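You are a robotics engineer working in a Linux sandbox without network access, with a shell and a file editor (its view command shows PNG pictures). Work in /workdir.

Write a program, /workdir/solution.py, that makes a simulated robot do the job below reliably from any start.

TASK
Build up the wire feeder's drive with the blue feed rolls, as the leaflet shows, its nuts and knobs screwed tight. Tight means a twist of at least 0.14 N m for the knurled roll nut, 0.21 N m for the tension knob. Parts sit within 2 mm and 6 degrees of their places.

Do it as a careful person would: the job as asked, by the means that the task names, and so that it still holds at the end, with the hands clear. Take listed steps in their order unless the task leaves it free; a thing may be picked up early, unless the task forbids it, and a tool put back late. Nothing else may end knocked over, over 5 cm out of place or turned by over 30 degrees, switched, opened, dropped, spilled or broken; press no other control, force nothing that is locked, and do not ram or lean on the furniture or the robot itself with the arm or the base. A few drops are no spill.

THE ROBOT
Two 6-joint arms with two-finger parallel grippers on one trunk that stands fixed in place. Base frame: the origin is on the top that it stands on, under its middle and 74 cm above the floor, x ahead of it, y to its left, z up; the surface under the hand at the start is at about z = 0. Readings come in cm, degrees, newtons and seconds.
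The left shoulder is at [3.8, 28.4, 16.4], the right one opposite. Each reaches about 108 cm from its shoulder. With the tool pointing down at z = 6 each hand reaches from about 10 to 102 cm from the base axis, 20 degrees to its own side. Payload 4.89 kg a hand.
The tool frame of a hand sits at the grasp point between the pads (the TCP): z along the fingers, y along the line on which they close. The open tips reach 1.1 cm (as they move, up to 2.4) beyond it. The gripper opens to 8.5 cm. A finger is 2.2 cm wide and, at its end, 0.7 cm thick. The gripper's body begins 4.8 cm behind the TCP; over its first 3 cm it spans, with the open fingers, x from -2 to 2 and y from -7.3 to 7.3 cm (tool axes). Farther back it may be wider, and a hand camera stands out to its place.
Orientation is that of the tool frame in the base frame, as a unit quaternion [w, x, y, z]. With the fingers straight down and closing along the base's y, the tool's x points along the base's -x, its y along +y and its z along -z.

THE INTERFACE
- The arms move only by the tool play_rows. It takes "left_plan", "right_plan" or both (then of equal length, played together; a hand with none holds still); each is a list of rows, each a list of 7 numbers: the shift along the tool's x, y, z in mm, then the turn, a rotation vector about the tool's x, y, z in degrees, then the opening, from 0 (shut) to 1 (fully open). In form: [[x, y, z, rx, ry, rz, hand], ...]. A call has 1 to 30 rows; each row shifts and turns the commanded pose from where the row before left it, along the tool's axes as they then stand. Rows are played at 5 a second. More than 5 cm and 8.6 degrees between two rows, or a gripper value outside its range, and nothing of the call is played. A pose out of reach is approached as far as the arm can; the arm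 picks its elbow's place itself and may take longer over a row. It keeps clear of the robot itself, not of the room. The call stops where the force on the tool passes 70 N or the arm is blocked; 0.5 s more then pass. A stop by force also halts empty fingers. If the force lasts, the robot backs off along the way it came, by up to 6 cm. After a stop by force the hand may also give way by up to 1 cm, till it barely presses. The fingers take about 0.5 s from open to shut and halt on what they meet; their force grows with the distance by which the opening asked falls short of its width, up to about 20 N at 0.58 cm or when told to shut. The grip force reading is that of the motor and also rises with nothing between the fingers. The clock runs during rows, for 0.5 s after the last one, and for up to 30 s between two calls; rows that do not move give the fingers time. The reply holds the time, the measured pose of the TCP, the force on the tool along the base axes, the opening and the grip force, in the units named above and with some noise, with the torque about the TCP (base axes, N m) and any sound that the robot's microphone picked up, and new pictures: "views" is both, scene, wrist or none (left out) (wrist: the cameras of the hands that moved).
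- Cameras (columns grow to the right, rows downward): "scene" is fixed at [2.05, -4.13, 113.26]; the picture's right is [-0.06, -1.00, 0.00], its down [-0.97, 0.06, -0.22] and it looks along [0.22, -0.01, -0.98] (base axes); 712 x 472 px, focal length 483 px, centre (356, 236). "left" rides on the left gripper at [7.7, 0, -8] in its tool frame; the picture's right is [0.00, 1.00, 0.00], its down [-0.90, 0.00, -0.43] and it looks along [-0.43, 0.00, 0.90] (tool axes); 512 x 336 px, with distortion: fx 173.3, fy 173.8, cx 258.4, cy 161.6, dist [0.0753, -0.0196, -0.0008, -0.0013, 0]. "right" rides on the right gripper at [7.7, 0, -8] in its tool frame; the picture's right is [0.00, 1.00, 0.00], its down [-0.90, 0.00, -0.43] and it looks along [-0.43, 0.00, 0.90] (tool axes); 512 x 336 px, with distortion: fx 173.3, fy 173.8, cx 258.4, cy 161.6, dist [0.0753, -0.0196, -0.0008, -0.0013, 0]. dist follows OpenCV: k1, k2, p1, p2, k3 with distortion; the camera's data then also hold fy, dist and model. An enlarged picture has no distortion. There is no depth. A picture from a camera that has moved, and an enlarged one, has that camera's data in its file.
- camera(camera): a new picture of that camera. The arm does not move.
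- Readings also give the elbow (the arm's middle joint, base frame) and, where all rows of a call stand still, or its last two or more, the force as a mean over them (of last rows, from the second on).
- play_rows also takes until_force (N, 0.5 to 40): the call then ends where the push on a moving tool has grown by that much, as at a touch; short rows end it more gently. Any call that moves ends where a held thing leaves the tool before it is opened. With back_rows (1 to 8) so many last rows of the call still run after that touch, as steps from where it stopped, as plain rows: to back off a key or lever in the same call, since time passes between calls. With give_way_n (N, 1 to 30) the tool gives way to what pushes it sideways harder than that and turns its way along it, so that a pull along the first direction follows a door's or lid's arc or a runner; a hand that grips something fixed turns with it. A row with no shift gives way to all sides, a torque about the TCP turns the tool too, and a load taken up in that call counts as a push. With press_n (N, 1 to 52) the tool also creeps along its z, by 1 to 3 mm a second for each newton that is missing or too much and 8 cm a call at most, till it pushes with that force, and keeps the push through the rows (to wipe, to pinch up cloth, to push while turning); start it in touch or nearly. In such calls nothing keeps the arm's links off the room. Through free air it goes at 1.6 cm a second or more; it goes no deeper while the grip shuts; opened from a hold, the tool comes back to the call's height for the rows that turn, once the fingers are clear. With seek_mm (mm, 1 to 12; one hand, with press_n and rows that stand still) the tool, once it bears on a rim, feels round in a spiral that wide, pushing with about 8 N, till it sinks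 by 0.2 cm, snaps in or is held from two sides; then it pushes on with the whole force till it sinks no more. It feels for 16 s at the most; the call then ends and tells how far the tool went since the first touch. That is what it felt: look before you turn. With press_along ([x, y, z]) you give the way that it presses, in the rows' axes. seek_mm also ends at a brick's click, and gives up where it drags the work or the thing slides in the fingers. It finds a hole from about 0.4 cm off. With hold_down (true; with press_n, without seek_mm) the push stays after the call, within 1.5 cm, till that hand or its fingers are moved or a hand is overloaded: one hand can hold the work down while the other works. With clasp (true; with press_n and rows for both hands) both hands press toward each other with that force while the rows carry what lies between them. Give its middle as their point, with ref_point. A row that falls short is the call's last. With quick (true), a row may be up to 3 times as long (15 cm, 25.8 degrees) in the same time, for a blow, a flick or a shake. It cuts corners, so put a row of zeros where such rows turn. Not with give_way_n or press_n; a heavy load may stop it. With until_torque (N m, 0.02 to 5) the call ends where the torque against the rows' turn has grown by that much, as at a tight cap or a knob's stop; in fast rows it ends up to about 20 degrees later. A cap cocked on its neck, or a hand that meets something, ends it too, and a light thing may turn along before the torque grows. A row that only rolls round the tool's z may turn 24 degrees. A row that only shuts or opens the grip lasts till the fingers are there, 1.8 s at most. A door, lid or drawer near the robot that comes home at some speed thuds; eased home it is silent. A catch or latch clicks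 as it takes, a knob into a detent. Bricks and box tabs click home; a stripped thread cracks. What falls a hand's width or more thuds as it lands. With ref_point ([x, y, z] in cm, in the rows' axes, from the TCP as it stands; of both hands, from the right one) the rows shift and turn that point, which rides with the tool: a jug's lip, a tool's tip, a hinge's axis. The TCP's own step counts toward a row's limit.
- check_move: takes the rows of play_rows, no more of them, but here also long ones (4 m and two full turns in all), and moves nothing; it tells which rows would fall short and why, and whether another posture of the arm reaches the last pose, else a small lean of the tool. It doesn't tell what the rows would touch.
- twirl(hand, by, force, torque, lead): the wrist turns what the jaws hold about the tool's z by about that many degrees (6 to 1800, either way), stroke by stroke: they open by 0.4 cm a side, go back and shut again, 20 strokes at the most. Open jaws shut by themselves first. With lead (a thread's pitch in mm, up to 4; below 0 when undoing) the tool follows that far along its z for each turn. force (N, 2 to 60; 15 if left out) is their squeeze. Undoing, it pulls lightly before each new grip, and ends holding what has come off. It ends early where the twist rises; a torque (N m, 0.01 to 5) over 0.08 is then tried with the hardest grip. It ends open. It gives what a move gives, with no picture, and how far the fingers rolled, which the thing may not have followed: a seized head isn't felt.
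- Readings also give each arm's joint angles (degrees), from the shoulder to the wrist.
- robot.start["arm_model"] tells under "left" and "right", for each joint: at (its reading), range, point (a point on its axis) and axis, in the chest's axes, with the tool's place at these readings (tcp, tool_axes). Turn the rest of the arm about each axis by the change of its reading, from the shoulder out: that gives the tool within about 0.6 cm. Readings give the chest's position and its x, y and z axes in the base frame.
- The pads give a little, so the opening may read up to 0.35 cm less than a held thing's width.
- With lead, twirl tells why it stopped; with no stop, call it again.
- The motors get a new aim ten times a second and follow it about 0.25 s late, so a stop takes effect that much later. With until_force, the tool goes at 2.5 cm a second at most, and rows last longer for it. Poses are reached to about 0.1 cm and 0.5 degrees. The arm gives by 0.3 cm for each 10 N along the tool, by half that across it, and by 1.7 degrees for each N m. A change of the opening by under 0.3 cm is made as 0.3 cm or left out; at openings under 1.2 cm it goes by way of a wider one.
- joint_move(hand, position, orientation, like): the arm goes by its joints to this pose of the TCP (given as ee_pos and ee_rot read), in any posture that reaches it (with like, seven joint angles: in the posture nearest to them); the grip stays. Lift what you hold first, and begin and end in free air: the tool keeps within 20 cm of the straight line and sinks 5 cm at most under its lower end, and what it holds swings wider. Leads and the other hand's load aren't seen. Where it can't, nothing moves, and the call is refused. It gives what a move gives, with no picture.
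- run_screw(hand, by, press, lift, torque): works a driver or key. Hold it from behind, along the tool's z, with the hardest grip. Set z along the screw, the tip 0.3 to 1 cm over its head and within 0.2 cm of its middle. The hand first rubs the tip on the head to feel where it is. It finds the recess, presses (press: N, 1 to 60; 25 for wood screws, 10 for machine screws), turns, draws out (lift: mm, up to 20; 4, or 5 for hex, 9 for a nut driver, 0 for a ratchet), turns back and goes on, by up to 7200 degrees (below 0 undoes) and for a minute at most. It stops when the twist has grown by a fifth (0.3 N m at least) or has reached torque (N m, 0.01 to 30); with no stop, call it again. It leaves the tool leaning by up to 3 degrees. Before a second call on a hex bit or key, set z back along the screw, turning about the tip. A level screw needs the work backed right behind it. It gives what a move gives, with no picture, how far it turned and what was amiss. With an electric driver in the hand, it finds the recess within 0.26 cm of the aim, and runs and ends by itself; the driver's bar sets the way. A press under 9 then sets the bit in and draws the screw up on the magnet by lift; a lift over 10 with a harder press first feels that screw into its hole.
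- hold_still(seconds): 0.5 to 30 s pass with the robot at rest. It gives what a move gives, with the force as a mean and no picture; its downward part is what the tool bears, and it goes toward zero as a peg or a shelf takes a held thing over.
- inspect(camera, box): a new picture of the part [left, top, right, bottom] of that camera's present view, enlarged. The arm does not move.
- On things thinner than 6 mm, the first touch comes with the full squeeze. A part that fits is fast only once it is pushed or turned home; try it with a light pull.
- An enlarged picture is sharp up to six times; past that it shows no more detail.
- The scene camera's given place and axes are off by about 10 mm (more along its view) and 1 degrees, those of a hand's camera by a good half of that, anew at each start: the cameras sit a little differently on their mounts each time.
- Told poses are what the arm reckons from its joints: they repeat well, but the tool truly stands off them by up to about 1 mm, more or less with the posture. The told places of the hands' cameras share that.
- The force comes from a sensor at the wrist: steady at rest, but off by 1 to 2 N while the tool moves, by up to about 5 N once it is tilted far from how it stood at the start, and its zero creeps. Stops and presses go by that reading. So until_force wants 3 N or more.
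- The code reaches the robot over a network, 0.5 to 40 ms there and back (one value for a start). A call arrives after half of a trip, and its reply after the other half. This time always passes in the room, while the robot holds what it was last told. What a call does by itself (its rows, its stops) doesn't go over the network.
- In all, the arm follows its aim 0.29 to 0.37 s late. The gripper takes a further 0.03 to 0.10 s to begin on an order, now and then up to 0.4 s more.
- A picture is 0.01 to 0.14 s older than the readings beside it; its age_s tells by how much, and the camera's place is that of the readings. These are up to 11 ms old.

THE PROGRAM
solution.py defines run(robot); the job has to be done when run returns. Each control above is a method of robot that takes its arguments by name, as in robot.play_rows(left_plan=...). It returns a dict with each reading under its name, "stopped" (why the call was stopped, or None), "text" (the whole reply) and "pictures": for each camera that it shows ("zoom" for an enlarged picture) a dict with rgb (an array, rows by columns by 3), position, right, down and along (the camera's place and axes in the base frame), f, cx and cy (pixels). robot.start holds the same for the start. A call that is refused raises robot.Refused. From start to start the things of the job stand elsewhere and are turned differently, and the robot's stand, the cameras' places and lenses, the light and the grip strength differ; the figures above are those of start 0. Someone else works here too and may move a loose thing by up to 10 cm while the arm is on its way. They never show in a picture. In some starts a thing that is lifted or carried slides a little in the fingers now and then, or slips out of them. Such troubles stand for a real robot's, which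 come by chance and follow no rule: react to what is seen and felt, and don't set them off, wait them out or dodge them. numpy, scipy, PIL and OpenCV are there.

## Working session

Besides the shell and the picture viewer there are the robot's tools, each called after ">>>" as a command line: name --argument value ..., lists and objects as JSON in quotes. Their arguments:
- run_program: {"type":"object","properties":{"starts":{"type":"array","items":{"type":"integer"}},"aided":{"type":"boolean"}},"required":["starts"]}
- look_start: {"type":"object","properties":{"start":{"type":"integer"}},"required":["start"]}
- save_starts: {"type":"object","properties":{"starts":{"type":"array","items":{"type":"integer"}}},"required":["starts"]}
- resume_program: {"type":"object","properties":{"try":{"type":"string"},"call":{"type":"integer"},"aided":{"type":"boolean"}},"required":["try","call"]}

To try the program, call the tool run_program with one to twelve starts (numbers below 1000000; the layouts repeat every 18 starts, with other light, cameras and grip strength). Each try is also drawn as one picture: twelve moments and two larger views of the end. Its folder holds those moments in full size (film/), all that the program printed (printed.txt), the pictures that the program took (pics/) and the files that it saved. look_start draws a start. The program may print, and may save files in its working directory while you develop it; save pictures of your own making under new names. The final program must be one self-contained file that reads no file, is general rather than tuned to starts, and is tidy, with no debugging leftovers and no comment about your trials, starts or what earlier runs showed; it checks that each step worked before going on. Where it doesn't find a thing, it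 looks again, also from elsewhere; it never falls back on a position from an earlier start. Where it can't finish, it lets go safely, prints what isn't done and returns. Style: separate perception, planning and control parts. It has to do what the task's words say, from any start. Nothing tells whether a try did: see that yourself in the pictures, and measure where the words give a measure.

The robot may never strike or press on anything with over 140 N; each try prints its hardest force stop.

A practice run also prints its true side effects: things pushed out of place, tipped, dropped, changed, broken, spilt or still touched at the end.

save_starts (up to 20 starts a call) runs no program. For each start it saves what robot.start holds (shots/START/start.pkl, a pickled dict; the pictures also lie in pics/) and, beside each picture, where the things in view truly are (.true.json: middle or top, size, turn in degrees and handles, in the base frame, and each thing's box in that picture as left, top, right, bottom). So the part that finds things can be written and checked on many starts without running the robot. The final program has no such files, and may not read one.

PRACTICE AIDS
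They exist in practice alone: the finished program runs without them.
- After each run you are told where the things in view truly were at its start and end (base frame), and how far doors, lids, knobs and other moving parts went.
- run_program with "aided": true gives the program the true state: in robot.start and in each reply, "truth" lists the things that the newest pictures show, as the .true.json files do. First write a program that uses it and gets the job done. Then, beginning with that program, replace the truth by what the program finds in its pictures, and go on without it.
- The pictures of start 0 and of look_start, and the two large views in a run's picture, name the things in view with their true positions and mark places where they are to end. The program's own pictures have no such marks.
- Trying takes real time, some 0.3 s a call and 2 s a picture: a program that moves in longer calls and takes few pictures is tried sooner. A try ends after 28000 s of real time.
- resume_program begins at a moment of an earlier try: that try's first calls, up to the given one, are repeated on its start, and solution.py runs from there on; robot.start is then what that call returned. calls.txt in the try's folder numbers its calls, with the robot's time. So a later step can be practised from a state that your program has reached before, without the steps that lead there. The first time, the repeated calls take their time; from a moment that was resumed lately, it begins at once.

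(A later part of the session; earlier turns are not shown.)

```bash
cd /workdir && cat src/e_planning.py
```

```text
# ======================================================================================
# Planning
# ======================================================================================

UPPER_ARM, FOREARM, WRIST_OFFSET, WRIST_BAR, TOOL_LENGTH = 42.5, 39.2, 13.8, 10.0, 24.2
ROLL_LIMIT, ROW_TURN, MOST_LEAN, CEILING = 168.0, 8.0, 68.0, 42.0
PARKED, READY = 150, 20                 # headings of an arm that is out of the way, and at work
OPENING_MARGIN, RELEASE_MARGIN, HOVER = 1.3, 0.7, 4.0


class Bench:
    """Where everything is believed to be."""

    def __init__(self):
        self.base = self.leaflet = self.wall = None
        self.fitted, self.loose, self.open_spots = [], [], np.zeros((0, 2))
        self.mast, self.parked = Thing(MAST, np.eye(4)), {}

    def fixed(self, arm):
        """All but the loose things, for one arm at work and the other parked."""
        found = filter(None, (self.base, self.leaflet, self.wall))
        return [self.mast, self.parked[-arm.side], *found, *self.fitted]

    def rebase(self, pose):
        """Takes over one hand's measure of the base's pose."""
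        change = pose @ inverse(self.base.pose)
        for thing in (self.base, *self.fitted):
            thing.pose = change @ thing.pose

    def over_deck(self, point, margin=0.0):
        local = apply(inverse(self.base.pose), [point])
        return Prism(DECK_OUTLINE, -99, 99).distance(local)[0] < margin

    def carrying_height(self):
        return max((kind.height for kind in KINDS
                    if kind is not GUIDE or all(t.kind is not GUIDE for t in self.fitted))) + 0.7


@dataclass
class Posture:
    heading: float
    roll: float
    links: np.ndarray                   # points along the forearm and the wrist


class Arm:
    """The kinematics of an arm with its elbow up."""

    def __init__(self, base):
        self.base, self.side = base, int(np.sign(base[1]))

    def heading(self, tool):
        offset = tool[:3, 3] - TOOL_LENGTH * tool[:3, 2] - self.base
        swing = math.asin(min(1.0, WRIST_OFFSET / math.hypot(*offset[:2])))
        return math.degrees(math.atan2(offset[1], offset[0]) + self.side * swing)

    def posture(self, tool):
        heading, along = self.heading(tool), tool[:3, 2]
        ahead, left = turn(z=heading)[:3, :2].T
        wrist, bar = tool[:3, 3] - TOOL_LENGTH * along, unit(np.cross(along, left))
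        roll = math.degrees(math.atan2(along @ np.cross(bar, tool[:3, 0]), -bar @ tool[:3, 0]))
        joint = wrist - WRIST_BAR * bar
        forward, rise = (joint - self.base) @ ahead, joint[2] - self.base[2]
        reach = math.hypot(forward, rise)
        pitch = math.atan2(rise, forward) + math.acos(np.clip(
            (UPPER_ARM ** 2 + reach ** 2 - FOREARM ** 2) / (2 * UPPER_ARM * reach), -1, 1))
        elbow = self.base + UPPER_ARM * (math.cos(pitch) * ahead + math.sin(pitch) * UP)
        end = self.base + forward * ahead + rise * UP
        links = np.vstack([np.linspace(elbow, end, 9), np.linspace(end, joint, 4), np.linspace(joint, wrist, 3)])
        return Posture(heading, roll, links)

    def reaches(self, posture):
        end = posture.links[8] - self.base
        return (abs(posture.roll) < ROLL_LIMIT and np.linalg.norm(end) < 79.5
                and end @ turn(z=posture.heading)[:3, 0] > 11.8)

    def wound_yaw(self, tool):
        """The tool's yaw, counted on past half a turn as the wrist has it."""
        posture = self.posture(tool)
        near = posture.heading + posture.roll
        return near + wrap(yaw_of(tool) - near)

    def body(self, heading):
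        return Thing(shoulder(self.side), shift(*self.base[:2]) @ turn(z=heading))

    def swung(self, heading):
        """A pose high over the bench, with the arm swung outwards to a heading."""
        frame = shift(*self.base[:2]) @ turn(z=self.side * heading)
        return frame @ hanging(38, -self.side * WRIST_OFFSET, 36)


@dataclass
class Grasp:
    site: Site
    tool: np.ndarray                    # the tool's pose in the part's frame
    cost: float


@dataclass
class Handling:
    """A way to take a part, and its pose where it is then fitted or set down."""
    grasp: Grasp
    goal: np.ndarray
    fits: bool


def rank_of(kind, up):
    """How many times a part must be turned over, given which way is up in its frame."""
    height = abs(up[2]) if kind.reversible else up[2]
    return 0 if height > 0.7 else 1 if height > -0.87 else 2


def grip_pose(site, closing, along, depth, aside=0.0):
    """The tool's pose in a part's frame, with the fingertips a depth past a site's point."""
    pose = shift(*site.point)
    pose[:3, :3] = np.c_[np.cross(closing, along), closing, along]
    return pose @ shift(aside, 0, depth - fingertip(site.width))


def swing_to(start, end, share=1.0):
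    """The shortest turn of one direction towards another."""
    axis = np.cross(start, end) + [1e-9, 0, 0]
    return turn(*unit(axis) * share * math.degrees(math.acos(np.clip(start @ end, -1, 1))))


def lean_of(tool):
    return 180 - tilt_of(tool)


class Planner:
    """Plans one arm's paths, viewpoints and grasps among the things on the bench."""

    def __init__(self, arm, bench):
        self.arm, self.bench = arm, bench
        bench.parked[arm.side] = arm.body(PARKED * arm.side)

    @property
    def fixed(self):
        return self.bench.fixed(self.arm)

    def room(self, tool, gap, load=None, skip=None, most=2.5):
        """The least clearance of arm, gripper and load (points in the tool's frame) at a pose."""
        posture = self.arm.posture(tool)
        if not self.arm.reaches(posture):
            return -1.0
        points, radii = gripper_balls(round(gap, 1))
        least = min(most, 3 * (apply(tool, points)[:, 2] - radii).min(), posture.links[:, 2].min() - 7)
        if load is not None:
            points, radii = np.vstack([points, load]), np.r_[radii, np.zeros(len(load))]
        points = apply(tool, points)
        least = self.arm.body(posture.heading).clearance(points, radii, least)
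        points, radii = np.vstack([points, posture.links]), np.r_[radii, np.full(len(posture.links), 6.3)]
        for thing in (*self.fixed, *self.bench.loose):
            if thing is not skip and least > 0:
                least = thing.clearance(points, radii + (1.2 if thing is self.bench.leaflet else 0), least)
        return least

    # ---- paths ----

    def track(self, start, goal, via, pivot, step):
        """Level poses from start to goal by way of a point, turning the way the wrist can: all
        along, or at that point if it is a pivot."""
        first, last = self.arm.wound_yaw(start), self.arm.wound_yaw(goal)
        plain = turn(z=-first) @ start
        lean = untwist(inverse(plain) @ turn(z=-last) @ goal)[3:]
        turning = abs(last - first) + np.linalg.norm(lean)
        stages = [(*start[:2, 3], 0), (*via, 0 if pivot else 0.5), (*via, 1 if pivot else 0.5), (*goal[:2, 3], 1)]
        places = [stages[0]]
        for a, b in zip(stages, stages[1:]):
            count = math.ceil(max(span(a, b) / step, (b[2] - a[2]) * turning / ROW_TURN))
            places += list(np.linspace(a, b, count + 1)[1:])
        return [placed(turn(z=first + share * (last - first)) @ plain @ turn(*share * lean), [x, y, 0])
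                for x, y, share in places]

    def lift(self, track, lowest, gap, load, step):
        """A track raised to clear everything, without dips, and by how much it is short of the
        room wanted; None if it is blocked."""
        points = gripper_balls(round(gap, 1))[0]
        points = points if load is None else np.vstack([points, load])
        margin, needed = (1.6 if load is None else 0.8), []
        for pose in track:
            floor, best = max(lowest, self.bench.carrying_height() - apply(pose, points)[:, 2].min()), None
            for z in floor + np.r_[0:8:0.8, 8:CEILING - floor:3]:
                room = self.room(raised(pose, z), gap, load, most=margin)
                if best is None or room > best[0] + 0.1 or room >= margin:
                    best = room, z
                if room >= margin:
                    break
            if needed and best[0] < 0.3:
                return None
            needed.append(best[1])
        needed = np.minimum(np.maximum.accumulate(needed), np.maximum.accumulate(needed[::-1])[::-1])
        apart = np.abs(np.subtract.outer(*[np.arange(len(track))] * 2))
        path = list(map(raised, track, np.max(needed - (apart - 1).clip(0) * step, axis=1)))
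        least = min((self.room(pose, gap, load, most=margin) for pose in path[1:]), default=margin)
        return (path, margin - least) if least >= 0.3 else None

    def routes(self, start, goal, gap, load, step):
        """Clear paths, the roomiest, lowest and shortest first."""
        ends = start[2, 3], goal[2, 3]
        middle, course = (start[:2, 3] + goal[:2, 3]) / 2, goal[:2, 3] - start[:2, 3]
        across = unit(course[::-1] * [1, -1] + 1e-6)
        sideways = [middle + aside * across for aside in (8, -8, 18, -18)]
        pivots = [middle, start[:2, 3], goal[:2, 3], *sideways, (32, 0)]
        found = []
        for vias, pivot, bearable in (([middle], False, 4), (sideways, False, 25), (pivots, True, np.inf)):
            for via in vias:
                lifted = self.lift(self.track(start, goal, via, pivot, step), min(ends), gap, load, step)
                if lifted:
                    path, short = lifted
                    climb = max(pose[2, 3] for pose in path) - max(*ends, 13)
                    found.append((climb + span(via, middle) / 3 + 50 * short, path + [goal]))
            found.sort(key=lambda entry: entry[0])
            while found and found[0][0] < bearable:
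                yield found.pop(0)[1]

    # ---- viewpoints ----

    def lookouts(self, point, height, present, eyes=()):
        """Poses with a free, steep view of a point, from another side than any of the eyes."""
        offsets = [(7, 0), (2, 0), (-3, 0), (11, 0), (7, 8), (7, -8), (0, 9), (0, -9), (5, 16), (5, -16)]
        options = []
        for offset, extra, yaw in itertools.product(offsets, (0, 6, 14, 22), range(0, 360, 30)):
            tool = hanging(*point[:2], height + extra, yaw_of(present) + yaw) @ shift(*-np.array(offset))
            sight = unit(apply(tool, CAMERA_PLACE) - point)
            if all(sight @ unit(eye - point) < 0.88 for eye in eyes):
                turning = abs(self.arm.wound_yaw(tool) - self.arm.wound_yaw(present))
                options.append((turning / 120 + math.degrees(math.acos(sight[2])) / 12 + extra / 5, tool))
        marks = point + level(circle(1.8, corners=6), 0)
        screens = [thing for thing in self.fixed
                   if thing is self.bench.leaflet or not self.bench.over_deck(point, 0.5)]
        for _, tool in sorted(options, key=lambda option: option[0]):
            eye, body = apply(tool, CAMERA_PLACE), self.arm.body(self.arm.heading(tool))
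            if (self.room(tool, FULL_GAP) > 2
                    and sum(thing.hides(marks, eye).sum() for thing in (body, *screens)) <= 1):
                yield tool

    # ---- grasps ----

    def serves(self, point):
        """Whether the tool gets down to a point with its fingers upright."""
        tools = (hanging(*point[:2], max(point[2], 1) + 4, yaw) for yaw in range(0, 360, 45))
        return sum(self.room(tool, 4.0, most=1.0) > 0.3 and self.arm.reaches(self.arm.posture(raised(tool, -3)))
                   for tool in tools) > 1

    def can_take(self, part, grasp):
        """Whether the open gripper gets to a grasp, and touches the part with its pads alone."""
        width, tool = grasp.site.width, part.pose @ grasp.tool
        for gap, back in ((width + 0.2, 0), (width + OPENING_MARGIN, 0), (width + OPENING_MARGIN, 1.5),
                          (width + OPENING_MARGIN, HOVER)):
            pose = tool @ shift(z=-back)
            points, radii = gripper_balls(round(gap, 1))
            if (self.room(pose, gap, skip=part) < 0.3
                    or part.clearance(apply(pose, points), radii) < (0.02 if gap < width + 1 else 0.1)):
                return False
        return True

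    def fitting_grasps(self, part):
        for site in part.kind.sites[:part.kind.fitting]:
            for closing, (less, aside) in itertools.product(site.closing, [(0, 0), (0.2, 0)]):
                yield Grasp(site, grip_pose(site, closing, -UP, site.depth - less, aside), 400 * less)

    def fittings(self, part, seats):
        """Ways to take a part and bring it to one of its seat poses, the least turning first."""
        @functools.lru_cache(maxsize=None)
        def seat_room(width, x, y, z, yaw):
            return self.room(hanging(x, y, z, yaw), width + RELEASE_MARGIN, skip=part)

        options = []
        for grasp in self.fitting_grasps(part):
            tool = part.pose @ grasp.tool
            if lean_of(tool) < MOST_LEAN and self.room(tool, grasp.site.width, skip=part) > 0:
                crowding = 100 * (1.2 - self.room(tool, grasp.site.width + OPENING_MARGIN, skip=part, most=1.2))
                for seat in seats(grasp):
                    goal = seat @ grasp.tool
                    room = seat_room(grasp.site.width, *np.round(goal[:3, 3], 2), round(yaw_of(goal) / 3) * 3)
                    if room > 0.12:
                        turning = abs(self.arm.wound_yaw(goal) - self.arm.wound_yaw(tool))
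                        cost = grasp.cost + crowding + turning + abs(self.arm.posture(tool).roll) / 2
                        options.append((cost + 400 * max(0, 0.5 - room), Handling(grasp, seat, True)))
        tried = set()
        for _, handling in sorted(options, key=lambda option: option[0]):
            if id(handling.grasp) not in tried:
                tried.add(id(handling.grasp))
                if self.can_take(part, handling.grasp):
                    yield handling

    def any_grasps(self, part):
        """Grasps from all sides, also shallow ones with a corner of the pads."""
        up = part.pose[2, :3]
        for order, site in enumerate(part.kind.sites):
            for closing in (axis for axis in site.closing if abs(axis @ up) < 0.75):
                steepest = -unit(up - closing * (closing @ up))
                for lean in np.arange(-65, 66, 5 if len(site.closing) < 8 else 65 / 6):
                    along = apply(turn(*lean * closing), steepest)
                    if math.degrees(math.acos(np.clip(-along @ up, -1, 1))) < MOST_LEAN:
                        for share, aside in itertools.product((1, 0.6, 0.3), (0, -0.4, 0.4, -0.75, 0.75)):
                            cost = 30 * (1 - share) + 20 * abs(aside) + 8 * order + 40 * abs(closing @ up)
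                            yield Grasp(site, grip_pose(site, closing, along, site.depth * share, aside), cost)

    @staticmethod
    def releases(kind, grasp):
        """Orientations in which a held part can be let go: their rank, a cost and the orientation."""
        back = -grasp.tool[:3, 2]
        for rest in (np.eye(4), *kind.rests, *[turn(x=180)] * kind.reversible):
            up = rest[2, :3]
            if kind.round:
                up = np.r_[unit(back[:2] + 1e-9) * np.linalg.norm(up[:2]), up[2]]
            for up in [up] if kind is not GUIDE or abs(up[2]) > 0.9 else [up, -up]:
                rank, angle = rank_of(kind, up), math.degrees(math.acos(np.clip(up @ back, -1, 1)))
                tilt = np.clip(angle - 30, 0, kind.leeway if rank == 0 else 8)
                if angle - tilt < MOST_LEAN:
                    leaning = apply(swing_to(up, back, tilt / max(angle, 1e-6)), up)
                    yield rank, angle - tilt / 2, swing_to(leaning, UP)

    def release_pose(self, kind, grasp, orientation):
        """The part's pose over the origin with the gripper just off the bench; None if far up."""
        pose = kind.resting(orientation, 0, 0)
        points, radii = gripper_balls(round(grasp.site.width, 1))
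        lift = max(0.0, 0.2 - (apply(pose @ grasp.tool, points)[:, 2] - radii).min())
        return raised(pose, lift) if lift < 0.4 else None

    def free_places(self, part, grasp, pose, near):
        """A release pose moved to open spots of the bench that the hand can serve."""
        others = [t for t in (*self.fixed, *self.bench.loose) if t is not part]
        gap, spots = grasp.site.width + OPENING_MARGIN, []

        def berth(thing):
            return 0.0 if thing.kind else 3.0 if thing is self.bench.base else 8.0

        for spot in level(self.bench.open_spots, 1):
            if 34 < span(spot, self.arm.base) < 70:
                space = min(thing.clearance(spot[None], berth(thing), 12.0) for thing in others)
                if space > 5:
                    spots.append((span(spot, near[:3, 3]) + span(spot, self.bench.base.middle) / 2 - 5 * space, spot))
        for _, spot in sorted(spots, key=lambda entry: entry[0])[:25]:
            goals = [shift(*spot[:2]) @ turn(z=yaw) @ pose for yaw in range(0, 360, 30)]
            goals.sort(key=lambda goal: abs(self.arm.wound_yaw(goal @ grasp.tool) - self.arm.wound_yaw(near)))
            for goal in goals:
                if all(self.room(raised(goal @ grasp.tool, z), gap, skip=part) > 0.3 for z in (0, HOVER, 9)):
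                    yield goal

    def regrasps(self, part):
        """Ways to take a part and set it down in the open, as near to upright as can be."""
        present, options = rank_of(part.kind, part.pose[2, :3]), []
        for grasp in self.any_grasps(part):
            lean = lean_of(part.pose @ grasp.tool)
            options += [(200 * rank + grasp.cost + max(lean, cost) + (lean + cost) / 4, grasp, orientation)
                        for rank, cost, orientation in self.releases(part.kind, grasp) if rank <= present]
        for _, grasp, orientation in sorted(options, key=lambda option: option[0]):
            pose = self.release_pose(part.kind, grasp, orientation)
            if pose is not None and self.can_take(part, grasp):
                goal = next(self.free_places(part, grasp, pose, part.pose @ grasp.tool), None)
                if goal is not None:
                    yield Handling(grasp, goal, False)

    def settings_down(self, part, grasp, near):
        """Poses in which a part that is held already can be set down."""
        for _, _, orientation in sorted(self.releases(part.kind, grasp), key=lambda entry: entry[:2]):
            pose = self.release_pose(part.kind, grasp, orientation)
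            if pose is not None:
                yield from self.free_places(part, grasp, pose, near)
```

```bash
cd /workdir && cat src/c_perception.py src/d_finding.py
```

```text
# ======================================================================================
# Perception
# ======================================================================================

CAMERA_PLACE = np.array([7.7, 0.0, -8.0])
CAMERA_AXES = np.array([[0, 1, 0], [-0.9025, 0, -0.4305], [-0.4305, 0, 0.9025]])
FRAME, FOCAL, CENTRE = np.array([512, 336]), 173.5, np.array([258.4, 161.6])


def grown(mask, pixels):
    return cv2.dilate(np.uint8(mask), np.ones((2 * round(pixels) + 1,) * 2, np.uint8)) > 0


class Camera:
    """What is learnt about a hand camera: how it sits on its mount, and the bench's tint in it."""

    def __init__(self):
        self.mount = np.eye(4)
        self.tint = None


class View:
    """An enlarged, hence undistorted, picture of a hand camera."""

    def __init__(self, picture, camera, blockers=()):
        self.rgb, self.camera, self.blockers = picture["rgb"], camera, list(blockers)
        self.focal, self.centre = picture["f"], np.array([picture["cx"], picture["cy"]]) - 0.5
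        left, _, right = np.linalg.svd(np.c_[picture["right"], picture["down"], picture["along"]])
        self.told = shift(*picture["position"])
        self.told[:3, :3] = left @ right
        self.size = np.array(self.rgb.shape[1::-1])

    @property
    def pose(self):
        return self.told @ self.camera.mount

    @property
    def eye(self):
        return self.pose[:3, 3]

    def project(self, points):
        local = apply(inverse(self.pose), points)
        return self.centre + self.focal * local[..., :2] / np.maximum(local[..., 2:], 0.1)

    def on_level(self, pixels, z):
        """Where the rays through pixels meet a height."""
        rays = level((np.reshape(pixels, (-1, 2)) - self.centre) / self.focal, 1) @ self.pose[:3, :3].T
        return self.eye + rays * (z - self.eye[2]) / np.minimum(rays[:, 2:], -1e-3)

    def scale(self, point):
        """Pixels per cm at a point."""
        return self.focal / max(apply(inverse(self.pose), point)[2], 0.1)

    def shows(self, pixels, margin=2):
        return np.all((pixels >= margin) & (pixels < self.size - margin), -1)

    def index(self, point):
        """The row and the column at which a point shows."""
        return tuple(np.clip(self.project(point), 0, self.size - 1).astype(int)[::-1])

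    def read(self, image, pixels):
        """An image's values between its pixels; zero outside it."""
        flat = np.float32(pixels).reshape(-1, pixels.shape[-2], 2)
        values = [cv2.remap(image, flat[i:i + 30000], None, cv2.INTER_LINEAR)
                  for i in range(0, len(flat), 30000)]
        return np.concatenate(values).reshape(pixels.shape[:-1] + image.shape[2:])

    def smooth(self):
        return cv2.GaussianBlur(np.float32(self.rgb), (0, 0), 1.0) + 1

    def light(self):
        return self.smooth.mean(2)

    def chroma(self):
        image = cv2.GaussianBlur(self.smooth, (0, 0), 1.2)
        return np.log(image[..., [0, 2]] / image[..., [1]])

    def slopes(self):
        """The edges' energy, and their direction as a vector of twice the angle."""
        image = np.sqrt(self.smooth + 8)
        dx, dy = (cv2.Sobel(image, cv2.CV_32F, *order) for order in ((1, 0), (0, 1)))
        energy = np.sum(dx * dx + dy * dy, 2)
        doubled = np.dstack([np.sum(dx * dx - dy * dy, 2), np.sum(2 * dx * dy, 2)])
        return energy, doubled

    def ridges(self):
        """Edge directions at a strength that peaks on an edge and hardly depends on its contrast."""
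        energy, doubled = self.slopes
        floor = 5 * np.percentile(energy, 35) + 0.5
        return doubled / (0.6 * cv2.GaussianBlur(energy, (0, 0), 2.5) + 0.6 * energy + floor)[..., None]

    def wide_ridges(self, blur):
        cache = self.__dict__.setdefault("blurred", {})
        blur = round(blur * 2) / 2
        if blur not in cache:
            gain = math.sqrt(1 + (blur / 1.5) ** 2)
            cache[blur] = cv2.GaussianBlur(self.ridges, (0, 0), blur) * gain if blur else self.ridges
        return cache[blur]

    def colours(self):
        """Masks of the colours that tell things apart, judged against the bench nearby."""
        tinge = self.chroma - self.camera.tint
        weight = np.float32((np.linalg.norm(tinge, axis=2) < 0.06) & (self.light > 35))[::4, ::4, None]
        spread = 0.9 * self.scale(self.on_level(self.size / 2, 0)[0])
        layers = np.dstack([tinge, self.light, np.ones_like(self.light)])[::4, ::4] * weight
        total = cv2.GaussianBlur(np.float32(layers), (0, 0), spread)
        total += 1e-3 * np.array([0, 0, np.median(self.light), 1], np.float32)
        usual = cv2.resize(total[..., :3] / total[..., 3:], tuple(map(int, self.size)))
        red, blue = np.moveaxis(tinge - usual[..., :2], 2, 0)
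        ratio = self.light / usual[..., 2]
        masks = {"blue": (blue > 0.25) & (blue - red > 0.3), "red": (red > 0.5) & (blue > -0.3),
                 "yellow": (blue < -0.4) & (red > 0.1)}
        plain = ~(masks["blue"] | masks["red"] | masks["yellow"])
        masks["dark"] = plain & (ratio < 0.56)
        masks["pale"] = plain & (ratio > 0.8) & ((np.hypot(red, blue) > 0.075) | (ratio > 1.25))
        masks["bench"] = (np.hypot(red, blue) < 0.055) & (ratio > 0.56) & (ratio < 1.25)
        masks["plain"] = plain & ~masks["bench"]
        return masks

    def cover(self, things, grow=0):
        """The mask of what things hide."""
        mask = np.zeros(self.rgb.shape[:2], np.uint8)
        for thing in things:
            for prism in thing.solid.body:
                corners = apply(thing.pose, prism.corners)
                depths = apply(inverse(self.pose), corners)[:, 2:] - 2
                ahead = depths[:, 0] > 0
                if ahead.any():
                    shares = (depths[ahead] / (depths[ahead] - depths[~ahead].T))[..., None]
                    cuts = corners[ahead, None] * (1 - shares) + corners[~ahead] * shares
                    pixels = self.project(np.vstack([corners[ahead], cuts.reshape(-1, 3)]))
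                    cv2.fillConvexPoly(mask, cv2.convexHull(np.int32(np.round(pixels))), 1)
        return grown(mask, grow)

    def edges(self, solid, pose, blockers=()):
        """A solid's visible edge points in its own frame, and their normals in the picture."""
        points, directions = solid.edges(apply(inverse(pose), self.eye))
        world = apply(pose, points)
        pixels = self.project(world)
        along = self.project(apply(pose, points + 0.01 * directions)) - pixels
        length = np.linalg.norm(along, axis=1) / (0.01 * self.scale(pose[:3, 3]))
        shown = self.shows(pixels) & (length > 0.3)
        for thing in (*self.blockers, *blockers):
            shown &= ~thing.hides(world, self.eye)
        return points[shown], unit(along[shown]) @ [[0, 1], [-1, 0]]


def bench_tint(views):
    """The commonest colour, which is the bench's."""
    chroma = np.vstack([v.chroma[::4, ::4][(v.light[::4, ::4] > 50) & (v.rgb[::4, ::4].max(2) < 245)]
                        for v in views])
    tint = np.median(chroma, 0)
    for reach in (0.1, 0.06, 0.04, 0.04):
        tint = np.median(chroma[np.linalg.norm(chroma - tint, axis=1) < reach], 0)
    return tint


def doubled(normals):
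    return np.c_[normals[:, 0] ** 2 - normals[:, 1] ** 2, 2 * normals[:, 0] * normals[:, 1]]


def agreement(views, solid, pose, shifts=np.zeros((1, 3)), slack=0.0, blockers=(), most=10000):
    """How well a solid's edges match the pictures, for a pose moved by each of the shifts."""
    total, count = np.zeros(len(shifts)), 0
    for view in views:
        points, normals = view.edges(solid, pose, blockers)
        if len(points):
            keep = np.unique(np.linspace(0, len(points) - 1, min(most, len(points))).astype(int))
            pixels = view.project(apply(pose, points[keep]) + shifts[:, None])
            found = view.read(view.wide_ridges(slack * view.scale(pose[:3, 3])), pixels)
            total += np.einsum("spk,pk->s", found, doubled(normals[keep])) * len(points) / len(keep)
            count += len(points)
    return total / (count + 10)


def nearest_edges(view, pixels, normals, reach):
    """How far along each normal the best edge lies, and how good it is."""
    steps = around(reach + 1, 0.5)
    line = pixels[:, None] + steps[:, None] * normals[:, None]
    strength = np.einsum("psk,pk->ps", view.read(view.slopes[1], line), doubled(normals))
    strength = np.sqrt(np.maximum(strength, 0))
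    peaks = (strength[:, 1:-1] >= strength[:, :-2]) & (strength[:, 1:-1] > strength[:, 2:])
    merit = peaks * np.sqrt(strength[:, 1:-1]) * np.exp(-0.5 * (steps[1:-1] / reach) ** 2)
    best, rows = merit.argmax(1) + 1, np.arange(len(pixels))
    before, peak, after = (strength[rows, best + k] for k in (-1, 0, 1))
    offset = steps[best] + 0.25 * (after - before) / (2 * peak - before - after + 1e-6)
    quality = np.sum(view.read(view.ridges, line[rows, best][None])[0] * doubled(normals), 1)
    return np.clip(offset, -reach, reach), np.clip(quality, 0, 1) * (merit.max(1) > 0)


def refine(views, solid, pose, moves, reach=0.15, blockers=()):
    """Moves a solid's edges onto those in the pictures. Each row of `moves` is a way in which it
    may move: a shift and a turn about its middle, in base axes, of about the size expected."""
    moves = np.array(moves, float)

    def moved(start, amounts):
        middle = apply(start, solid.middle)
        return shift(*middle) @ twist(amounts @ moves) @ shift(*-middle) @ start

    for share in (1.0, 0.7, 0.45, 0.3, 0.3):
        slopes, offsets, weights = [], [], []
        nudged = [moved(pose, 0.01 * step) for step in np.eye(len(moves))]
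        for view in views:
            points, normals = view.edges(solid, pose, blockers)
            if len(points) > 5:
                pixels = view.project(apply(pose, points))
                pixel_reach = max(2.0, share * reach * view.scale(pose[:3, 3]))
                offset, quality = nearest_edges(view, pixels, normals, pixel_reach)
                slopes.append(np.stack([np.sum((view.project(apply(other, points)) - pixels) * normals, 1)
                                        for other in nudged], 1) / 0.01 / pixel_reach)
                offsets.append(offset / pixel_reach)
                weights.append(quality)
        if not slopes:
            break
        slope, offset, weight = np.vstack(slopes), np.concatenate(offsets), np.concatenate(weights)
        amounts = np.zeros(len(moves))
        for _ in range(4):
            robust = slope.T * weight / (1 + ((offset - slope @ amounts) / 0.35) ** 2)
            amounts = np.linalg.solve(robust @ slope + 0.3 * np.eye(len(moves)), robust @ offset)
        pose = moved(pose, amounts)
    return pose


FREE = np.diag([0.3, 0.3, 0.3, 8, 8, 8])
FLAT = FREE[[0, 1, 5]]
UPRIGHT = FREE[[0, 1, 2, 5]]


# ---- finding the base and the leaflet ----

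PLAN_STEP = 0.5
PLAN_X, PLAN_Y = np.arange(-6, 90, PLAN_STEP), np.arange(-58, 58, PLAN_STEP)


def plan_of(views, z, colour, screens=()):
    """The share of the pictures that show a colour at each spot of a level; 0.5 where none shows."""
    cells = level(grid(PLAN_X, PLAN_Y), z).reshape(len(PLAN_X), -1, 3)
    total, count = 0.005, 0.01
    for view in views:
        pixels, free = view.project(cells), ~view.cover([*view.blockers, *screens], 3)
        total = total + view.read(np.float32(view.colours[colour] & free), pixels)
        count = count + view.read(np.float32(free), pixels)
    return total / count


def find_patch(plan, outline, yaws, rim):
    """Where an outline is highest in a plan against a rim around it: the contrast and the pose."""
    offsets = around(np.abs(outline).max() * 1.2 + rim, PLAN_STEP)
    cells, best = level(grid(offsets, offsets), 0), (-1.0, None)
    for yaw in yaws:
        outside = Prism(outline, -99, 99).distance(apply(turn(z=-yaw), cells))
        inner, outer = (outside < 0) & (outside > -2 * rim), (outside > 0) & (outside < rim)
        kernel = (inner / inner.sum() - outer / outer.sum()).reshape(len(offsets), -1)
        contrast = cv2.filter2D(plan, -1, np.float32(kernel)) * (abs(PLAN_X - 42) < 27)[:, None]
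        i, j = np.unravel_index(contrast.argmax(), contrast.shape)
        if contrast[i, j] > best[0]:
            best = contrast[i, j], shift(PLAN_X[i], PLAN_Y[j]) @ turn(z=yaw)
    return best


def find_base(views):
    """The base's rough pose, by its dark deck. Which way round it stands is left open."""
    contrast, pose = find_patch(plan_of(views, DECK, "dark"), DECK_OUTLINE, range(-90, 90, 2), 2.0)
    return Thing(BASE, pose) if contrast > 0.25 else None


def find_leaflet(views):
    """The leaflet, by the patch of bench that it hides."""
    outline = rectangle(-TENT_DEPTH, TENT_DEPTH, -TENT_WIDTH, TENT_WIDTH)
    plan = plan_of(views, 0, "pale") + 1 - plan_of(views, 0, "bench")
    contrast, pose = find_patch(plan, outline, range(-60, 61, 2), 3.0)
    pose = refine(views, TENT, pose @ TENT_UPRIGHT, FLAT * [3, 3, 1, 1, 1, 0.3], 2.0)
    return Thing(TENT, pose) if contrast > 0.4 else None


def find_wall(views, leaflet):
    """The wall, taken to stand where the bench is last seen beyond the leaflet's middle."""
    widths = np.sum(plan_of(views, 0, "bench", [leaflet]) > 0.6, 1) * PLAN_STEP
    beyond = (PLAN_X > leaflet.middle[0]) & (widths < 8)
    return Thing(WALL, shift(PLAN_X[beyond].min(initial=PLAN_X[-1])))


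def find_open_spots(views):
    """Places with bare bench all around them."""
    bare = cv2.erode(np.uint8(plan_of(views, 0, "bench") > 0.45), np.ones((15, 15), np.uint8),
                     borderValue=0)
    return grid(PLAN_X[::6], PLAN_Y[::6])[bare[::6, ::6].ravel() > 0]


# ---- the base's exact pose, and the camera's mount, from the bright tips of the pins ----

def tip_scores(view, pose, reach, step):
    """Level shifts, and how well a bright disc shows at each pin's tip when moved by each."""
    shifts = level(grid(around(reach, step), around(reach, step)), 0)
    rim, scores = level(circle(1, corners=16), 0), []
    for *tip, radius in PIN_TIPS:
        inner, outer = (view.project(apply(pose, tip + share * radius * rim) + shifts[:, None])
                        for share in (0.7, 1.4))
        contrast = view.read(view.light, inner) - view.read(view.light, outer)
        scores.append(np.sqrt(contrast.clip(0)).mean(1) * view.shows(outer).all(1))
    return shifts, np.array(scores)


def match_pins(view, poses):
    """The one of the poses, shifted, that best puts the pins' tips where a picture has them."""
    scale = view.scale(apply(poses[0], PIN_TIPS[:, :3].mean(0)))
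    near, far = (cv2.GaussianBlur(view.light, (0, 0), share * scale) for share in (0.12, 0.35))
    spots = np.sqrt((near - far).clip(0))
    for reach, step in ((4.0, 0.16), (0.24, 0.04)):
        shifts, matches = grid(around(reach, step), around(reach, step), around(reach, 2.5 * step)), []
        for pose in poses:
            total = view.read(spots, view.project(apply(pose, PIN_TIPS[:, :3]) + shifts[:, None])).sum(1)
            matches.append((total.max(), shift(*shifts[total.argmax()]) @ pose))
        best = max(matches, key=lambda match: match[0])[1]
        poses = [best @ turn(z=yaw) for yaw in around(1.5, 0.5)]
    return best


def half_turns(rough):
    """The poses that the base may have, given that of its deck's outline."""
    middle = shift(*DECK_OUTLINE.mean(0))
    return [rough @ middle @ turn(z=half + yaw) @ inverse(middle) for half in (0, 180) for yaw in around(6, 2)]


def calibrate(views, guesses):
    """Sets the mount of the views' camera and gives the base's pose; None if they don't fit.
    For each view there is a guess at the pose."""
    camera, values = views[0].camera, np.zeros(9)
    usual = min(guesses, key=lambda guess: sum(abs(wrap(yaw_of(guess) - yaw_of(g))) for g in guesses))
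    pose = placed(usual, np.median(guesses, 0)[:3, 3] * [1, 1, 0])

    def settle(values):
        camera.mount = twist(values[:6])
        return pose @ shift(*values[6:8]) @ turn(z=values[8])

    def misfit(values):
        tips = apply(settle(values), PIN_TIPS[:, :3])
        errors = [view.project(tips[pin]) - pixel for view, pin, pixel in sightings]
        return np.r_[np.ravel(errors), 0.5 * values[:6]]

    for reach in (0.3, 0.15):
        sightings = []
        for view, guess in zip(views, guesses):
            shifts, scores = tip_scores(view, guess, reach, reach / 15)
            pixels = view.project(apply(guess, PIN_TIPS[:, :3]) + shifts[scores.argmax(1)])
            sightings += [(view, pin, pixels[pin]) for pin in np.flatnonzero(scores.max(1) > 3)]
        solution = least_squares(misfit, values, loss="cauchy", f_scale=4 * reach)
        values, guesses = solution.x, [settle(solution.x)] * len(views)
    fitting = np.sum(np.linalg.norm(solution.fun[:-6].reshape(-1, 2), axis=1) < 1.2)
    return guesses[0] if fitting >= 5 * len(views) else None


def shaft_yaw(views, base):
    """The direction, in the base's frame, of a corner of the hex shaft."""
    centre = shift(*SHAFT)
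    poses = [base @ centre @ turn(z=yaw) for yaw in range(-30, 30, 3)]
    shifts = level(grid(around(0.09, 0.03), around(0.09, 0.03)), 0)
    _, pose = best_fit(views, SHAFT_END, poses, shifts, FLAT * [0.3, 0.3, 1, 1, 1, 1], slack=0.02)
    return yaw_of(inverse(base) @ pose)


# ---- loose parts ----

SURE, LIKELY = 0.62, 0.47                # weighted scores at which a part counts as recognised


@dataclass
class Blob:
    """A patch of one colour that may be a part."""
    colour: str
    point: np.ndarray


def patches(mask, size):
    """The connected patches of a mask, with gaps and specks under a size in pixels removed."""
    kernel = cv2.getStructuringElement(cv2.MORPH_ELLIPSE, (2 * round(size / 2) + 1,) * 2)
    mask = cv2.morphologyEx(cv2.medianBlur(np.uint8(mask), 3), cv2.MORPH_CLOSE, kernel)
    count, labels, stats, middles = cv2.connectedComponentsWithStats(mask)
    return [(labels == i, stats[i, cv2.CC_STAT_AREA], middles[i]) for i in range(1, count)
            if stats[i, cv2.CC_STAT_AREA] > 2 * size * size]


def find_blobs(view, fixed):
    """What stands on the bench in a picture; the strong colours come first."""
    scale, blobs = view.scale(view.on_level(view.size / 2, 0)[0]), []
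    free = ~view.cover([*fixed, *view.blockers], round(0.25 * scale))
    sharp = np.linalg.norm(view.ridges, axis=2) > 0.6
    for colour in ("yellow", "red", "blue", "plain"):
        for patch, area, pixel in patches(view.colours[colour] & free, 0.35 * scale):
            point = view.on_level(pixel, 1.4)[0]
            size = view.scale(point)
            if 1.3 < area / size ** 2 < 55 and view.shows(pixel, 1.6 * size):
                beside = grown(patch, 0.9 * size) & ~patch & free
                outline = np.sum(sharp & grown(patch, 1) & free) / math.sqrt(area)
                if view.colours["bench"][beside].sum() > 0.35 * beside.sum() and outline > 2.5:
                    dark = np.mean(view.colours["dark"][patch]) > 0.55
                    blobs.append(Blob(colour if colour != "plain" else "dark" if dark else "pale", point))
    return blobs


def best_fit(views, solid, poses, shifts, moves, blockers=(), slack=0.08, tries=3):
    """Searches among poses and shifts, and refines the best few: the best score and its pose."""
    ranked = []
    for pose in poses:
        scores = agreement(views, solid, pose, shifts, slack, most=90)
        ranked.append((scores.max(), shift(*shifts[scores.argmax()]) @ pose))
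    ranked.sort(key=lambda entry: -entry[0])
    fits = [refine(views, solid, pose, moves, 3 * slack, blockers) for _, pose in ranked[:tries]]
    return max(((agreement(views, solid, pose, blockers=blockers)[0], pose) for pose in fits),
               key=lambda fit: fit[0])


def spins(kind):
    """Turns about a part's own axis that cover all the ways it can look."""
    return [turn(z=yaw) for yaw in np.arange(0, max(kind.period, 1), min(6, 2 + kind.period / 15))]


def recognise(view, blob, blockers):
    """The upright part that a close picture shows at a blob: the score and the part."""
    fits = []
    for kind in KINDS:
        if kind.colour == blob.colour or {kind.colour, blob.colour} == {"pale", "dark"}:
            reach = max(1.4, 0.65 * kind.solid.size)
            shifts = level(grid(around(reach, 0.175), around(reach, 0.175)), 0)
            poses = [kind.resting(spin, *blob.point[:2]) for spin in spins(kind)]
            score, pose = best_fit([view], kind.solid, poses, shifts, FLAT, blockers)
            part = Thing(kind.solid, pose, kind)
            fits.append((score * kind.weight * view.cover([part], 6)[view.index(blob.point)], part))
    return max(fits, key=lambda fit: fit[0])


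def find_change(view, before):
    """The middle of the largest patch that differs from an earlier picture from the same place."""
    marks = view.on_level(rectangle(0, view.size[0], 0, view.size[1]), DECK + 1.5)
    warp = cv2.getPerspectiveTransform(*(np.float32(v.project(marks)) for v in (before, view)))
    old = cv2.warpPerspective(before.smooth, warp, tuple(map(int, view.size)))
    change = np.log((view.smooth + 15) / (old + 15))
    change = np.abs(change - np.median(change, (0, 1))).max(2) * (old.min(2) >= 1)
    scale = view.scale(marks.mean(0))
    mask = cv2.medianBlur(np.uint8(change > 0.3), 5) & ~view.cover(view.blockers, 4)
    found = patches(mask, 0.5 * scale)
    _, area, pixel = max(found, key=lambda patch: patch[1], default=(None, 0, None))
    return pixel if area > 1.0 * scale ** 2 else None


def displacement(view, before, part):
    """How far a part, given as it was in an earlier picture, has moved across the view."""
    scale = before.scale(part.middle)
    reach = round(0.9 * scale)
    shown = before.cover([part], 2) & ~before.cover(before.blockers, 0.15 * scale)
    padded = np.pad(view.ridges, ((reach, reach), (reach, reach), (0, 0)))
    match = cv2.matchTemplate(padded, before.ridges * shown[..., None], cv2.TM_CCORR)
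    return np.linalg.norm(np.subtract(np.unravel_index(match.argmax(), match.shape), reach)) / scale


def triangulate(views, pixels):
    """The point nearest to the rays through one pixel of each picture."""
    rays = [unit(view.on_level(pixel, 0)[0] - view.eye) for view, pixel in zip(views, pixels)]
    across = [np.eye(3) - np.outer(ray, ray) for ray in rays]
    return np.linalg.solve(sum(across), sum(a @ view.eye for a, view in zip(across, views)))


def attitudes(kind, step):
    """Orientations that cover all the ways a part can be turned, about a step apart."""
    half = kind.reversible or kind is GUIDE
    return [turn(z=yaw) @ turn(y=tilt) @ turn(z=spin)
            for tilt in np.arange(0, 91 if half else 181, step)
            for yaw in np.linspace(0, 360, 1 + round(360 / step * math.sin(math.radians(tilt))), endpoint=False)
            for spin in np.arange(0, max(kind.period, 1), 60 if kind.round else step)]


def resolve(views, kind, point, floor, blockers):
    """The pose of a part that may lie any way near a point: the score and the pose."""
    shifts = level(grid(around(1.6, 0.2), around(1.6, 0.2)), 0)
    poses = [kind.resting(spin, *point[:2], floor) for spin in spins(kind)]
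    fits = [best_fit(views, kind.solid, poses, shifts, FLAT, blockers)]
    for rest in kind.rests:
        poses = [kind.resting(turn(z=yaw) @ rest, *point[:2], floor) for yaw in range(0, 360, 10)]
        fits.append(best_fit(views, kind.solid, poses, shifts, FLAT, blockers))
    fits = [polish(views, kind, pose, blockers) for _, pose in fits]
    score, pose = max(fits, key=lambda fit: fit[0])
    if score * kind.weight < SURE:
        poses = [shift(*point) @ attitude @ shift(*-kind.solid.middle) for attitude in attitudes(kind, 18)]
        shifts = grid(*[around(1.2, 0.3)] * 3)
        _, free = best_fit(views, kind.solid, poses, shifts, FREE, blockers, slack=0.15, tries=12)
        score, pose = max((score * 1.05, pose), polish(views, kind, free, blockers), key=lambda fit: fit[0])
    return score * kind.weight, pose


def polish(views, kind, pose, blockers):
    """Settles a part's turn about its own axis, and lets it move freely to fit."""
    poses = [pose @ spin for spin in spins(kind)] if kind.round else [pose]
    score, pose = best_fit(views, kind.solid, poses, np.zeros((1, 3)), FREE, blockers, slack=0.05)
    if kind.reversible and tilt_of(pose) > 90:
        pose = pose @ shift(z=kind.height) @ turn(x=180)
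    return score, pose
```

```bash
cd /workdir && cat src/f_control.py
```

```text
# ======================================================================================
# Control
# ======================================================================================

STROKE, STROKE_START = 300, 150         # the wrist's roll in screwing
STILL = np.zeros(6)


class Mishap(Exception):
    """Something went wrong that another try may mend."""


class NoWay(Mishap):
    """No clear path or grasp was found; nothing has moved."""


class Dropped(Mishap):
    """The part left the fingers."""


class Failure(Exception):
    """The job cannot go on."""


class Link:
    """The robot, and its latest readings."""

    def __init__(self, robot):
        self.robot, self.readings = robot, robot.start


@dataclass
class Load:
    """A part in the hand: its pose in the tool's frame, and how it looked when it was taken."""
    kind: Kind
    grasp: Grasp
    pose: np.ndarray
    window: list
    picture: View
    pictured: Thing


def rows_along(start, poses, step):
    """The shifts and turns, each in the tool's axes, that lead through poses."""
    rows = []
    for pose in poses:
        first, spin = start, untwist(inverse(start) @ pose)[3:]
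        course = pose[:3, 3] - first[:3, 3]
        count = math.ceil(max(np.linalg.norm(course) / step, np.linalg.norm(spin) / (ROW_TURN + 0.3), 1e-6))
        for share in np.arange(1, count + 1) / count:
            here = placed(first @ turn(*share * spin), first[:3, 3] + share * course)
            rows.append(untwist(inverse(start) @ here))
            start = here
    return rows


class Hand:
    """One arm with its gripper and camera."""

    def __init__(self, link, side, bench):
        self.link, self.side, self.bench = link, side, bench
        self.arm = Arm(np.add(link.readings["arm_model"][side]["point"][0], link.readings["chest position"]))
        self.planner, self.camera = Planner(self.arm, bench), Camera()
        self.aim, self.opening, self.load = self.pose, FULL_GAP, None
        self.base_pose, self.barred = None, []

    def reading(self, name):
        return self.link.readings[f"{self.side}_{name}"]

    @property
    def pose(self):
        pose = shift(*self.reading("ee_pos"))
        pose[:3, :3] = Rotation.from_quat(np.roll(self.reading("ee_rot"), -1)).as_matrix()
        return pose

    @property
    def gap(self):
        return self.reading("finger_gap")

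    # ---- moving ----

    def plan(self, rows):
        return {f"{self.side}_plan": [[*map(float, row * [10, 10, 10, 1, 1, 1]), float(self.opening / FULL_GAP)]
                                      for row in rows]}

    def play(self, rows, trust=0.5, **options):
        """Plays rows and tells why they were stopped, if so. The aim, which is the pose commanded
        so far, is drawn towards the measured pose by a share, the trust."""
        for first in range(0, len(rows), 30):
            batch = rows[first:first + 30]
            reply = self.link.readings = self.link.robot.play_rows(**self.plan(batch), **options)
            for row in batch:
                self.aim = self.aim @ twist(row)
            share = 1.0 if reply["stopped"] or "press_n" in options else trust
            self.aim = self.aim @ twist(share * untwist(inverse(self.aim) @ self.pose))
            if self.load and (self.gap < 0.6 * self.load.grasp.site.width
                              or "left the tool" in (reply["stopped"] or "")):
                raise Dropped(f"the {self.load.kind.name} left the fingers")
            if reply["stopped"]:
                return reply["stopped"]
        return None

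    def move(self, *poses, step=4.5, **options):
        """Moves through poses in free air."""
        stopped = self.play(rows_along(self.aim, poses, step), **options)
        if stopped and not options and not self.bench.over_deck(self.pose[:3, 3], 2):
            self.barred.append(self.pose[:3, 3])
        if stopped or np.linalg.norm(self.pose[:3, 3] - poses[-1][:3, 3]) > 0.6:
            raise Mishap(stopped or "the arm fell short")

    def in_reach(self, poses):
        rows = [untwist(inverse(a) @ b) for a, b in zip([self.aim, *poses], poses)]
        try:
            return "fall short" not in self.link.robot.check_move(**self.plan(rows))["text"]
        except self.link.robot.Refused:
            return False

    def travel(self, goal, opening=None, onward=()):
        """Goes to a pose around the things in the way, if it and those onward can be reached."""
        if self.load:
            gap, load, step = self.load.grasp.site.width, apply(self.load.pose, self.load.kind.skin), 2.5
        else:
            gap, load, step = max(self.gap, opening or 0), None, 4.5
        for path in itertools.islice(self.planner.routes(self.aim, goal, gap, load, step), 2):
            if (all(np.linalg.norm(pose[:3, 3] - spot) > 4 for pose in path[2:] for spot in self.barred)
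                    and self.in_reach([*path[:-2][::1 + len(path) // 24], *path[-2:], *onward])):
                if path[0][2, 3] > self.aim[2, 3] + 0.5:
                    self.move(path[0], step=step)
                self.opening = opening or self.opening
                return self.move(*path[1:], step=step + 0.3)
        raise NoWay("no clear path")

    def rise(self, height):
        """Goes straight up by a height, or as far as it can."""
        self.play(rows_along(self.aim, [raised(self.aim, min(height, 1.0))], 0.5)
                  + rows_along(raised(self.aim, min(height, 1.0)), [raised(self.aim, height)], 3.0), trust=0.8)

    def swing(self, heading):
        """Swings the raised arm outwards or inwards to a heading."""
        present = self.arm.heading(self.aim) * self.arm.side
        if present < 90:
            present = min(max(present, -10), 50)
            self.travel(self.arm.swung(present), FULL_GAP)
        headings = np.linspace(present, heading, 2 + int(abs(heading - present) / 15))
        self.move(*map(self.arm.swung, headings))

    def grip(self, opening):
        self.opening = opening
        self.play([STILL], trust=0)

    def feel(self, rows=()):
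        """Plays rows, rests, and gives the force and the torque on the tool."""
        self.play([*rows, STILL, STILL, STILL], trust=0)
        return np.array(self.reading("contact_force")), np.array(self.reading("moment"))

    def touch(self, goal, force=8, step=0.2):
        """Goes slowly towards a pose and tells whether it met something on the way."""
        return bool(self.play(rows_along(self.aim, [goal], step), trust=0, until_force=force))

    # ---- seeing ----

    def snap(self, window):
        box = [int(round(edge)) for edge in window]
        picture = self.link.robot.inspect(camera=self.side, box=box)["pictures"]["zoom"]
        return View(picture, self.camera, [Thing(fingers(round(max(self.gap, 0), 1)), self.pose),
                                           self.arm.body(self.arm.heading(self.pose))])

    def window(self, point, radius):
        """The box of the camera's view that shows a radius around a point, as far as it can."""
        local = apply(inverse(self.camera.mount), CAMERA_AXES @ (apply(inverse(self.pose), point) - CAMERA_PLACE))
        slope = local[:2] / local[2]
        pixel = CENTRE + FOCAL * slope * (1 + 0.06 * min(slope @ slope, 2))
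        half = FRAME / FRAME[1] * np.clip(FOCAL * radius / local[2], 28, 115)
        pixel = np.clip(pixel, half, FRAME - half)
        return [*(pixel - half), *(pixel + half)]

    def view(self, point, radius):
        return self.snap(self.window(point, radius))

    def look_at(self, point, height, eyes=()):
        """Goes to a place from which a point shows."""
        for tool in itertools.islice(self.planner.lookouts(point, height, self.aim, eyes), 12):
            try:
                return self.travel(tool, FULL_GAP)
            except NoWay:
                continue
        raise NoWay("no place to look from")

    def slide(self):
        """How far the held part has moved in the fingers, as the camera sees it."""
        return displacement(self.snap(self.load.window), self.load.picture, self.load.pictured)

    # ---- handling parts ----

    def take(self, part, grasp, sights):
        """Closes on a part after a last look at it from just above, and lifts it a little."""
        kind, width, tool = part.kind, grasp.site.width, part.pose @ grasp.tool
        self.travel(tool @ shift(z=-HOVER), width + OPENING_MARGIN, [tool])
        view = self.view(part.middle, part.solid.size + 0.8)
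        standing = tilt_of(part.pose) < 0.1
        blockers = [self.bench.base, *self.bench.fitted]
        pose = refine([*sights, view], part.solid, part.pose, FLAT if standing else FREE, 0.15, blockers)
        if agreement([view], part.solid, pose, slack=0.03, blockers=blockers)[0] * kind.weight < 0.7 * LIKELY:
            raise Mishap(f"the {kind.name} is no longer where it was")
        tool = pose @ grasp.tool
        self.move(tool @ shift(z=-2), until_force=8)
        self.move(tool @ shift(z=-0.6), until_force=8)
        self.move(tool, step=0.3, until_force=8)
        self.grip(0)
        hold = inverse(self.pose) @ pose
        hold = shift(y=-apply(hold, grasp.site.point)[1]) @ hold
        if not width - 0.4 < self.gap < width + 0.15:
            self.grip(min(FULL_GAP, max(width, self.gap) + OPENING_MARGIN))
            raise Mishap(f"the fingers did not close on the {kind.name}")
        self.bench.loose.remove(part)
        held = Thing(kind.solid, self.pose @ hold)
        window = self.window(held.middle, kind.solid.size + 1.2)
        self.load = Load(kind, grasp, hold, window, self.snap(window), held)
        self.rise(1.5)

    def let_go(self, margin):
        """Opens the fingers and draws them back along themselves."""
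        self.load = None
        self.grip(min(FULL_GAP, max(self.gap, 0) + margin))
        self.play(rows_along(self.aim, [self.aim @ shift(z=-1)], 0.4))
        self.play(rows_along(self.aim, [self.aim @ shift(z=-3)], 1.5))

    def set_down(self, goal):
        """Sets the held part down on the bench."""
        tool = goal @ self.load.grasp.tool
        self.travel(raised(tool, 2.0), onward=[tool])
        if self.touch(raised(tool, -0.3), 4):
            self.play(rows_along(self.aim, [raised(self.aim, 0.03)], 0.2), trust=0)
        self.let_go(OPENING_MARGIN)

    def push_home(self, tool):
        """Lowers the held part onto its pin, and tells whether it has come down to its seat."""
        def home():
            return self.pose[2, 3] - tool[2, 3] < 0.15

        self.touch(raised(tool, -0.2))
        rocking = [np.array([0, 0, 0, 0, 0, 2.0 * way]) for way in (1, 1, 1, -1, -1, -1, -1, -1, -1, 1, 1, 1)]
        remedies = 2 * [([STILL] * 3, {"seek_mm": 3}), (rocking, {})]
        while True:
            height = self.pose[2, 3]
            self.play([STILL] * 3, press_n=10)
            if home() or not remedies:
                return home()
            if self.pose[2, 3] > height - 0.2:
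                rows, options = remedies.pop(0)
                self.play(rows, press_n=10, **options)

    # ---- screwing ----

    def roll(self):
        return self.arm.posture(self.pose).roll

    def stroke(self, thread):
        """Turns along the thread as far as the wrist goes; tells whether the twist rose."""
        count = int(min(STROKE, self.roll() + STROKE_START + 6) / 12)
        row = np.array([0, 0, thread.pitch / 30, 0, 0, 12])
        return bool(self.play([row] * count, trust=0, until_torque=0.08))

    def start_thread(self, tool, seek):
        """Sets the held part on its thread and turns it in; tells whether it holds a light pull."""
        self.touch(raised(tool, -0.3), 5, 0.1)
        self.play([STILL] * 3, press_n=8, **({"seek_mm": 2.5} if seek else {}))
        self.play([np.array([0, 0, 0.08, 0, 0, 0])], trust=0)
        self.stroke(self.load.kind.thread)
        self.feel([np.array([0, 0, -0.15, 0, 0, 0])])
        rest = self.aim
        fast = self.touch(raised(rest, 0.7), 5, 0.07)
        if fast:
            self.play(rows_along(self.aim, [rest], 0.1), trust=0)
        return fast

    def take_again(self, kind, centre):
        """Lets go of a threaded part, rolls back and grips it anew; gives the torque's zero."""
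        self.grip(2 * np.linalg.norm(kind.solid.points[:, :2], axis=1).max() + 0.65)
        back = 60 * int((STROKE_START + 12 - self.roll()) / 60)
        goal = hanging(*centre, yaw_of(self.pose) + back)
        self.play([np.array([0, 0, 0, 0, 0, -20.0])] * (back // 20), trust=0.3)
        self.move(goal)
        zero = self.feel()[1][2]
        self.grip(0)
        if self.gap < kind.sites[0].width - 0.4:
            raise Dropped(f"the {kind.name} is no longer on its thread")
        return zero

    def tighten(self, thread, zero):
        """Turns on in small steps and gives the most twist that was felt at rest."""
        most, idle = 0.0, 0
        while most < thread.aimed and idle < 10 and self.roll() > 3 - ROLL_LIMIT:
            felt = self.feel([np.array([0, 0, 0, 0, 0, 3.0])])[1][2] - zero
            most, idle = max(most, felt), 0 if felt > most + 0.005 else idle + 1
        return most

    def screw_tight(self, kind, seat):
        """Screws a part that has caught its thread down to its seat; gives the twist reached."""
        self.load, thread, most = None, kind.thread, 0.0
        centre = apply(seat, [0, 0, thread.tips + fingertip(kind.sites[0].width)])
        for _ in range(16):
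            zero = self.take_again(kind, centre)
            if self.stroke(thread):
                most = max(most, self.tighten(thread, zero))
                if most > 1.25 * thread.needed:
                    break
        self.let_go(RELEASE_MARGIN + 0.3 * (kind is KNOB))
        return most
```

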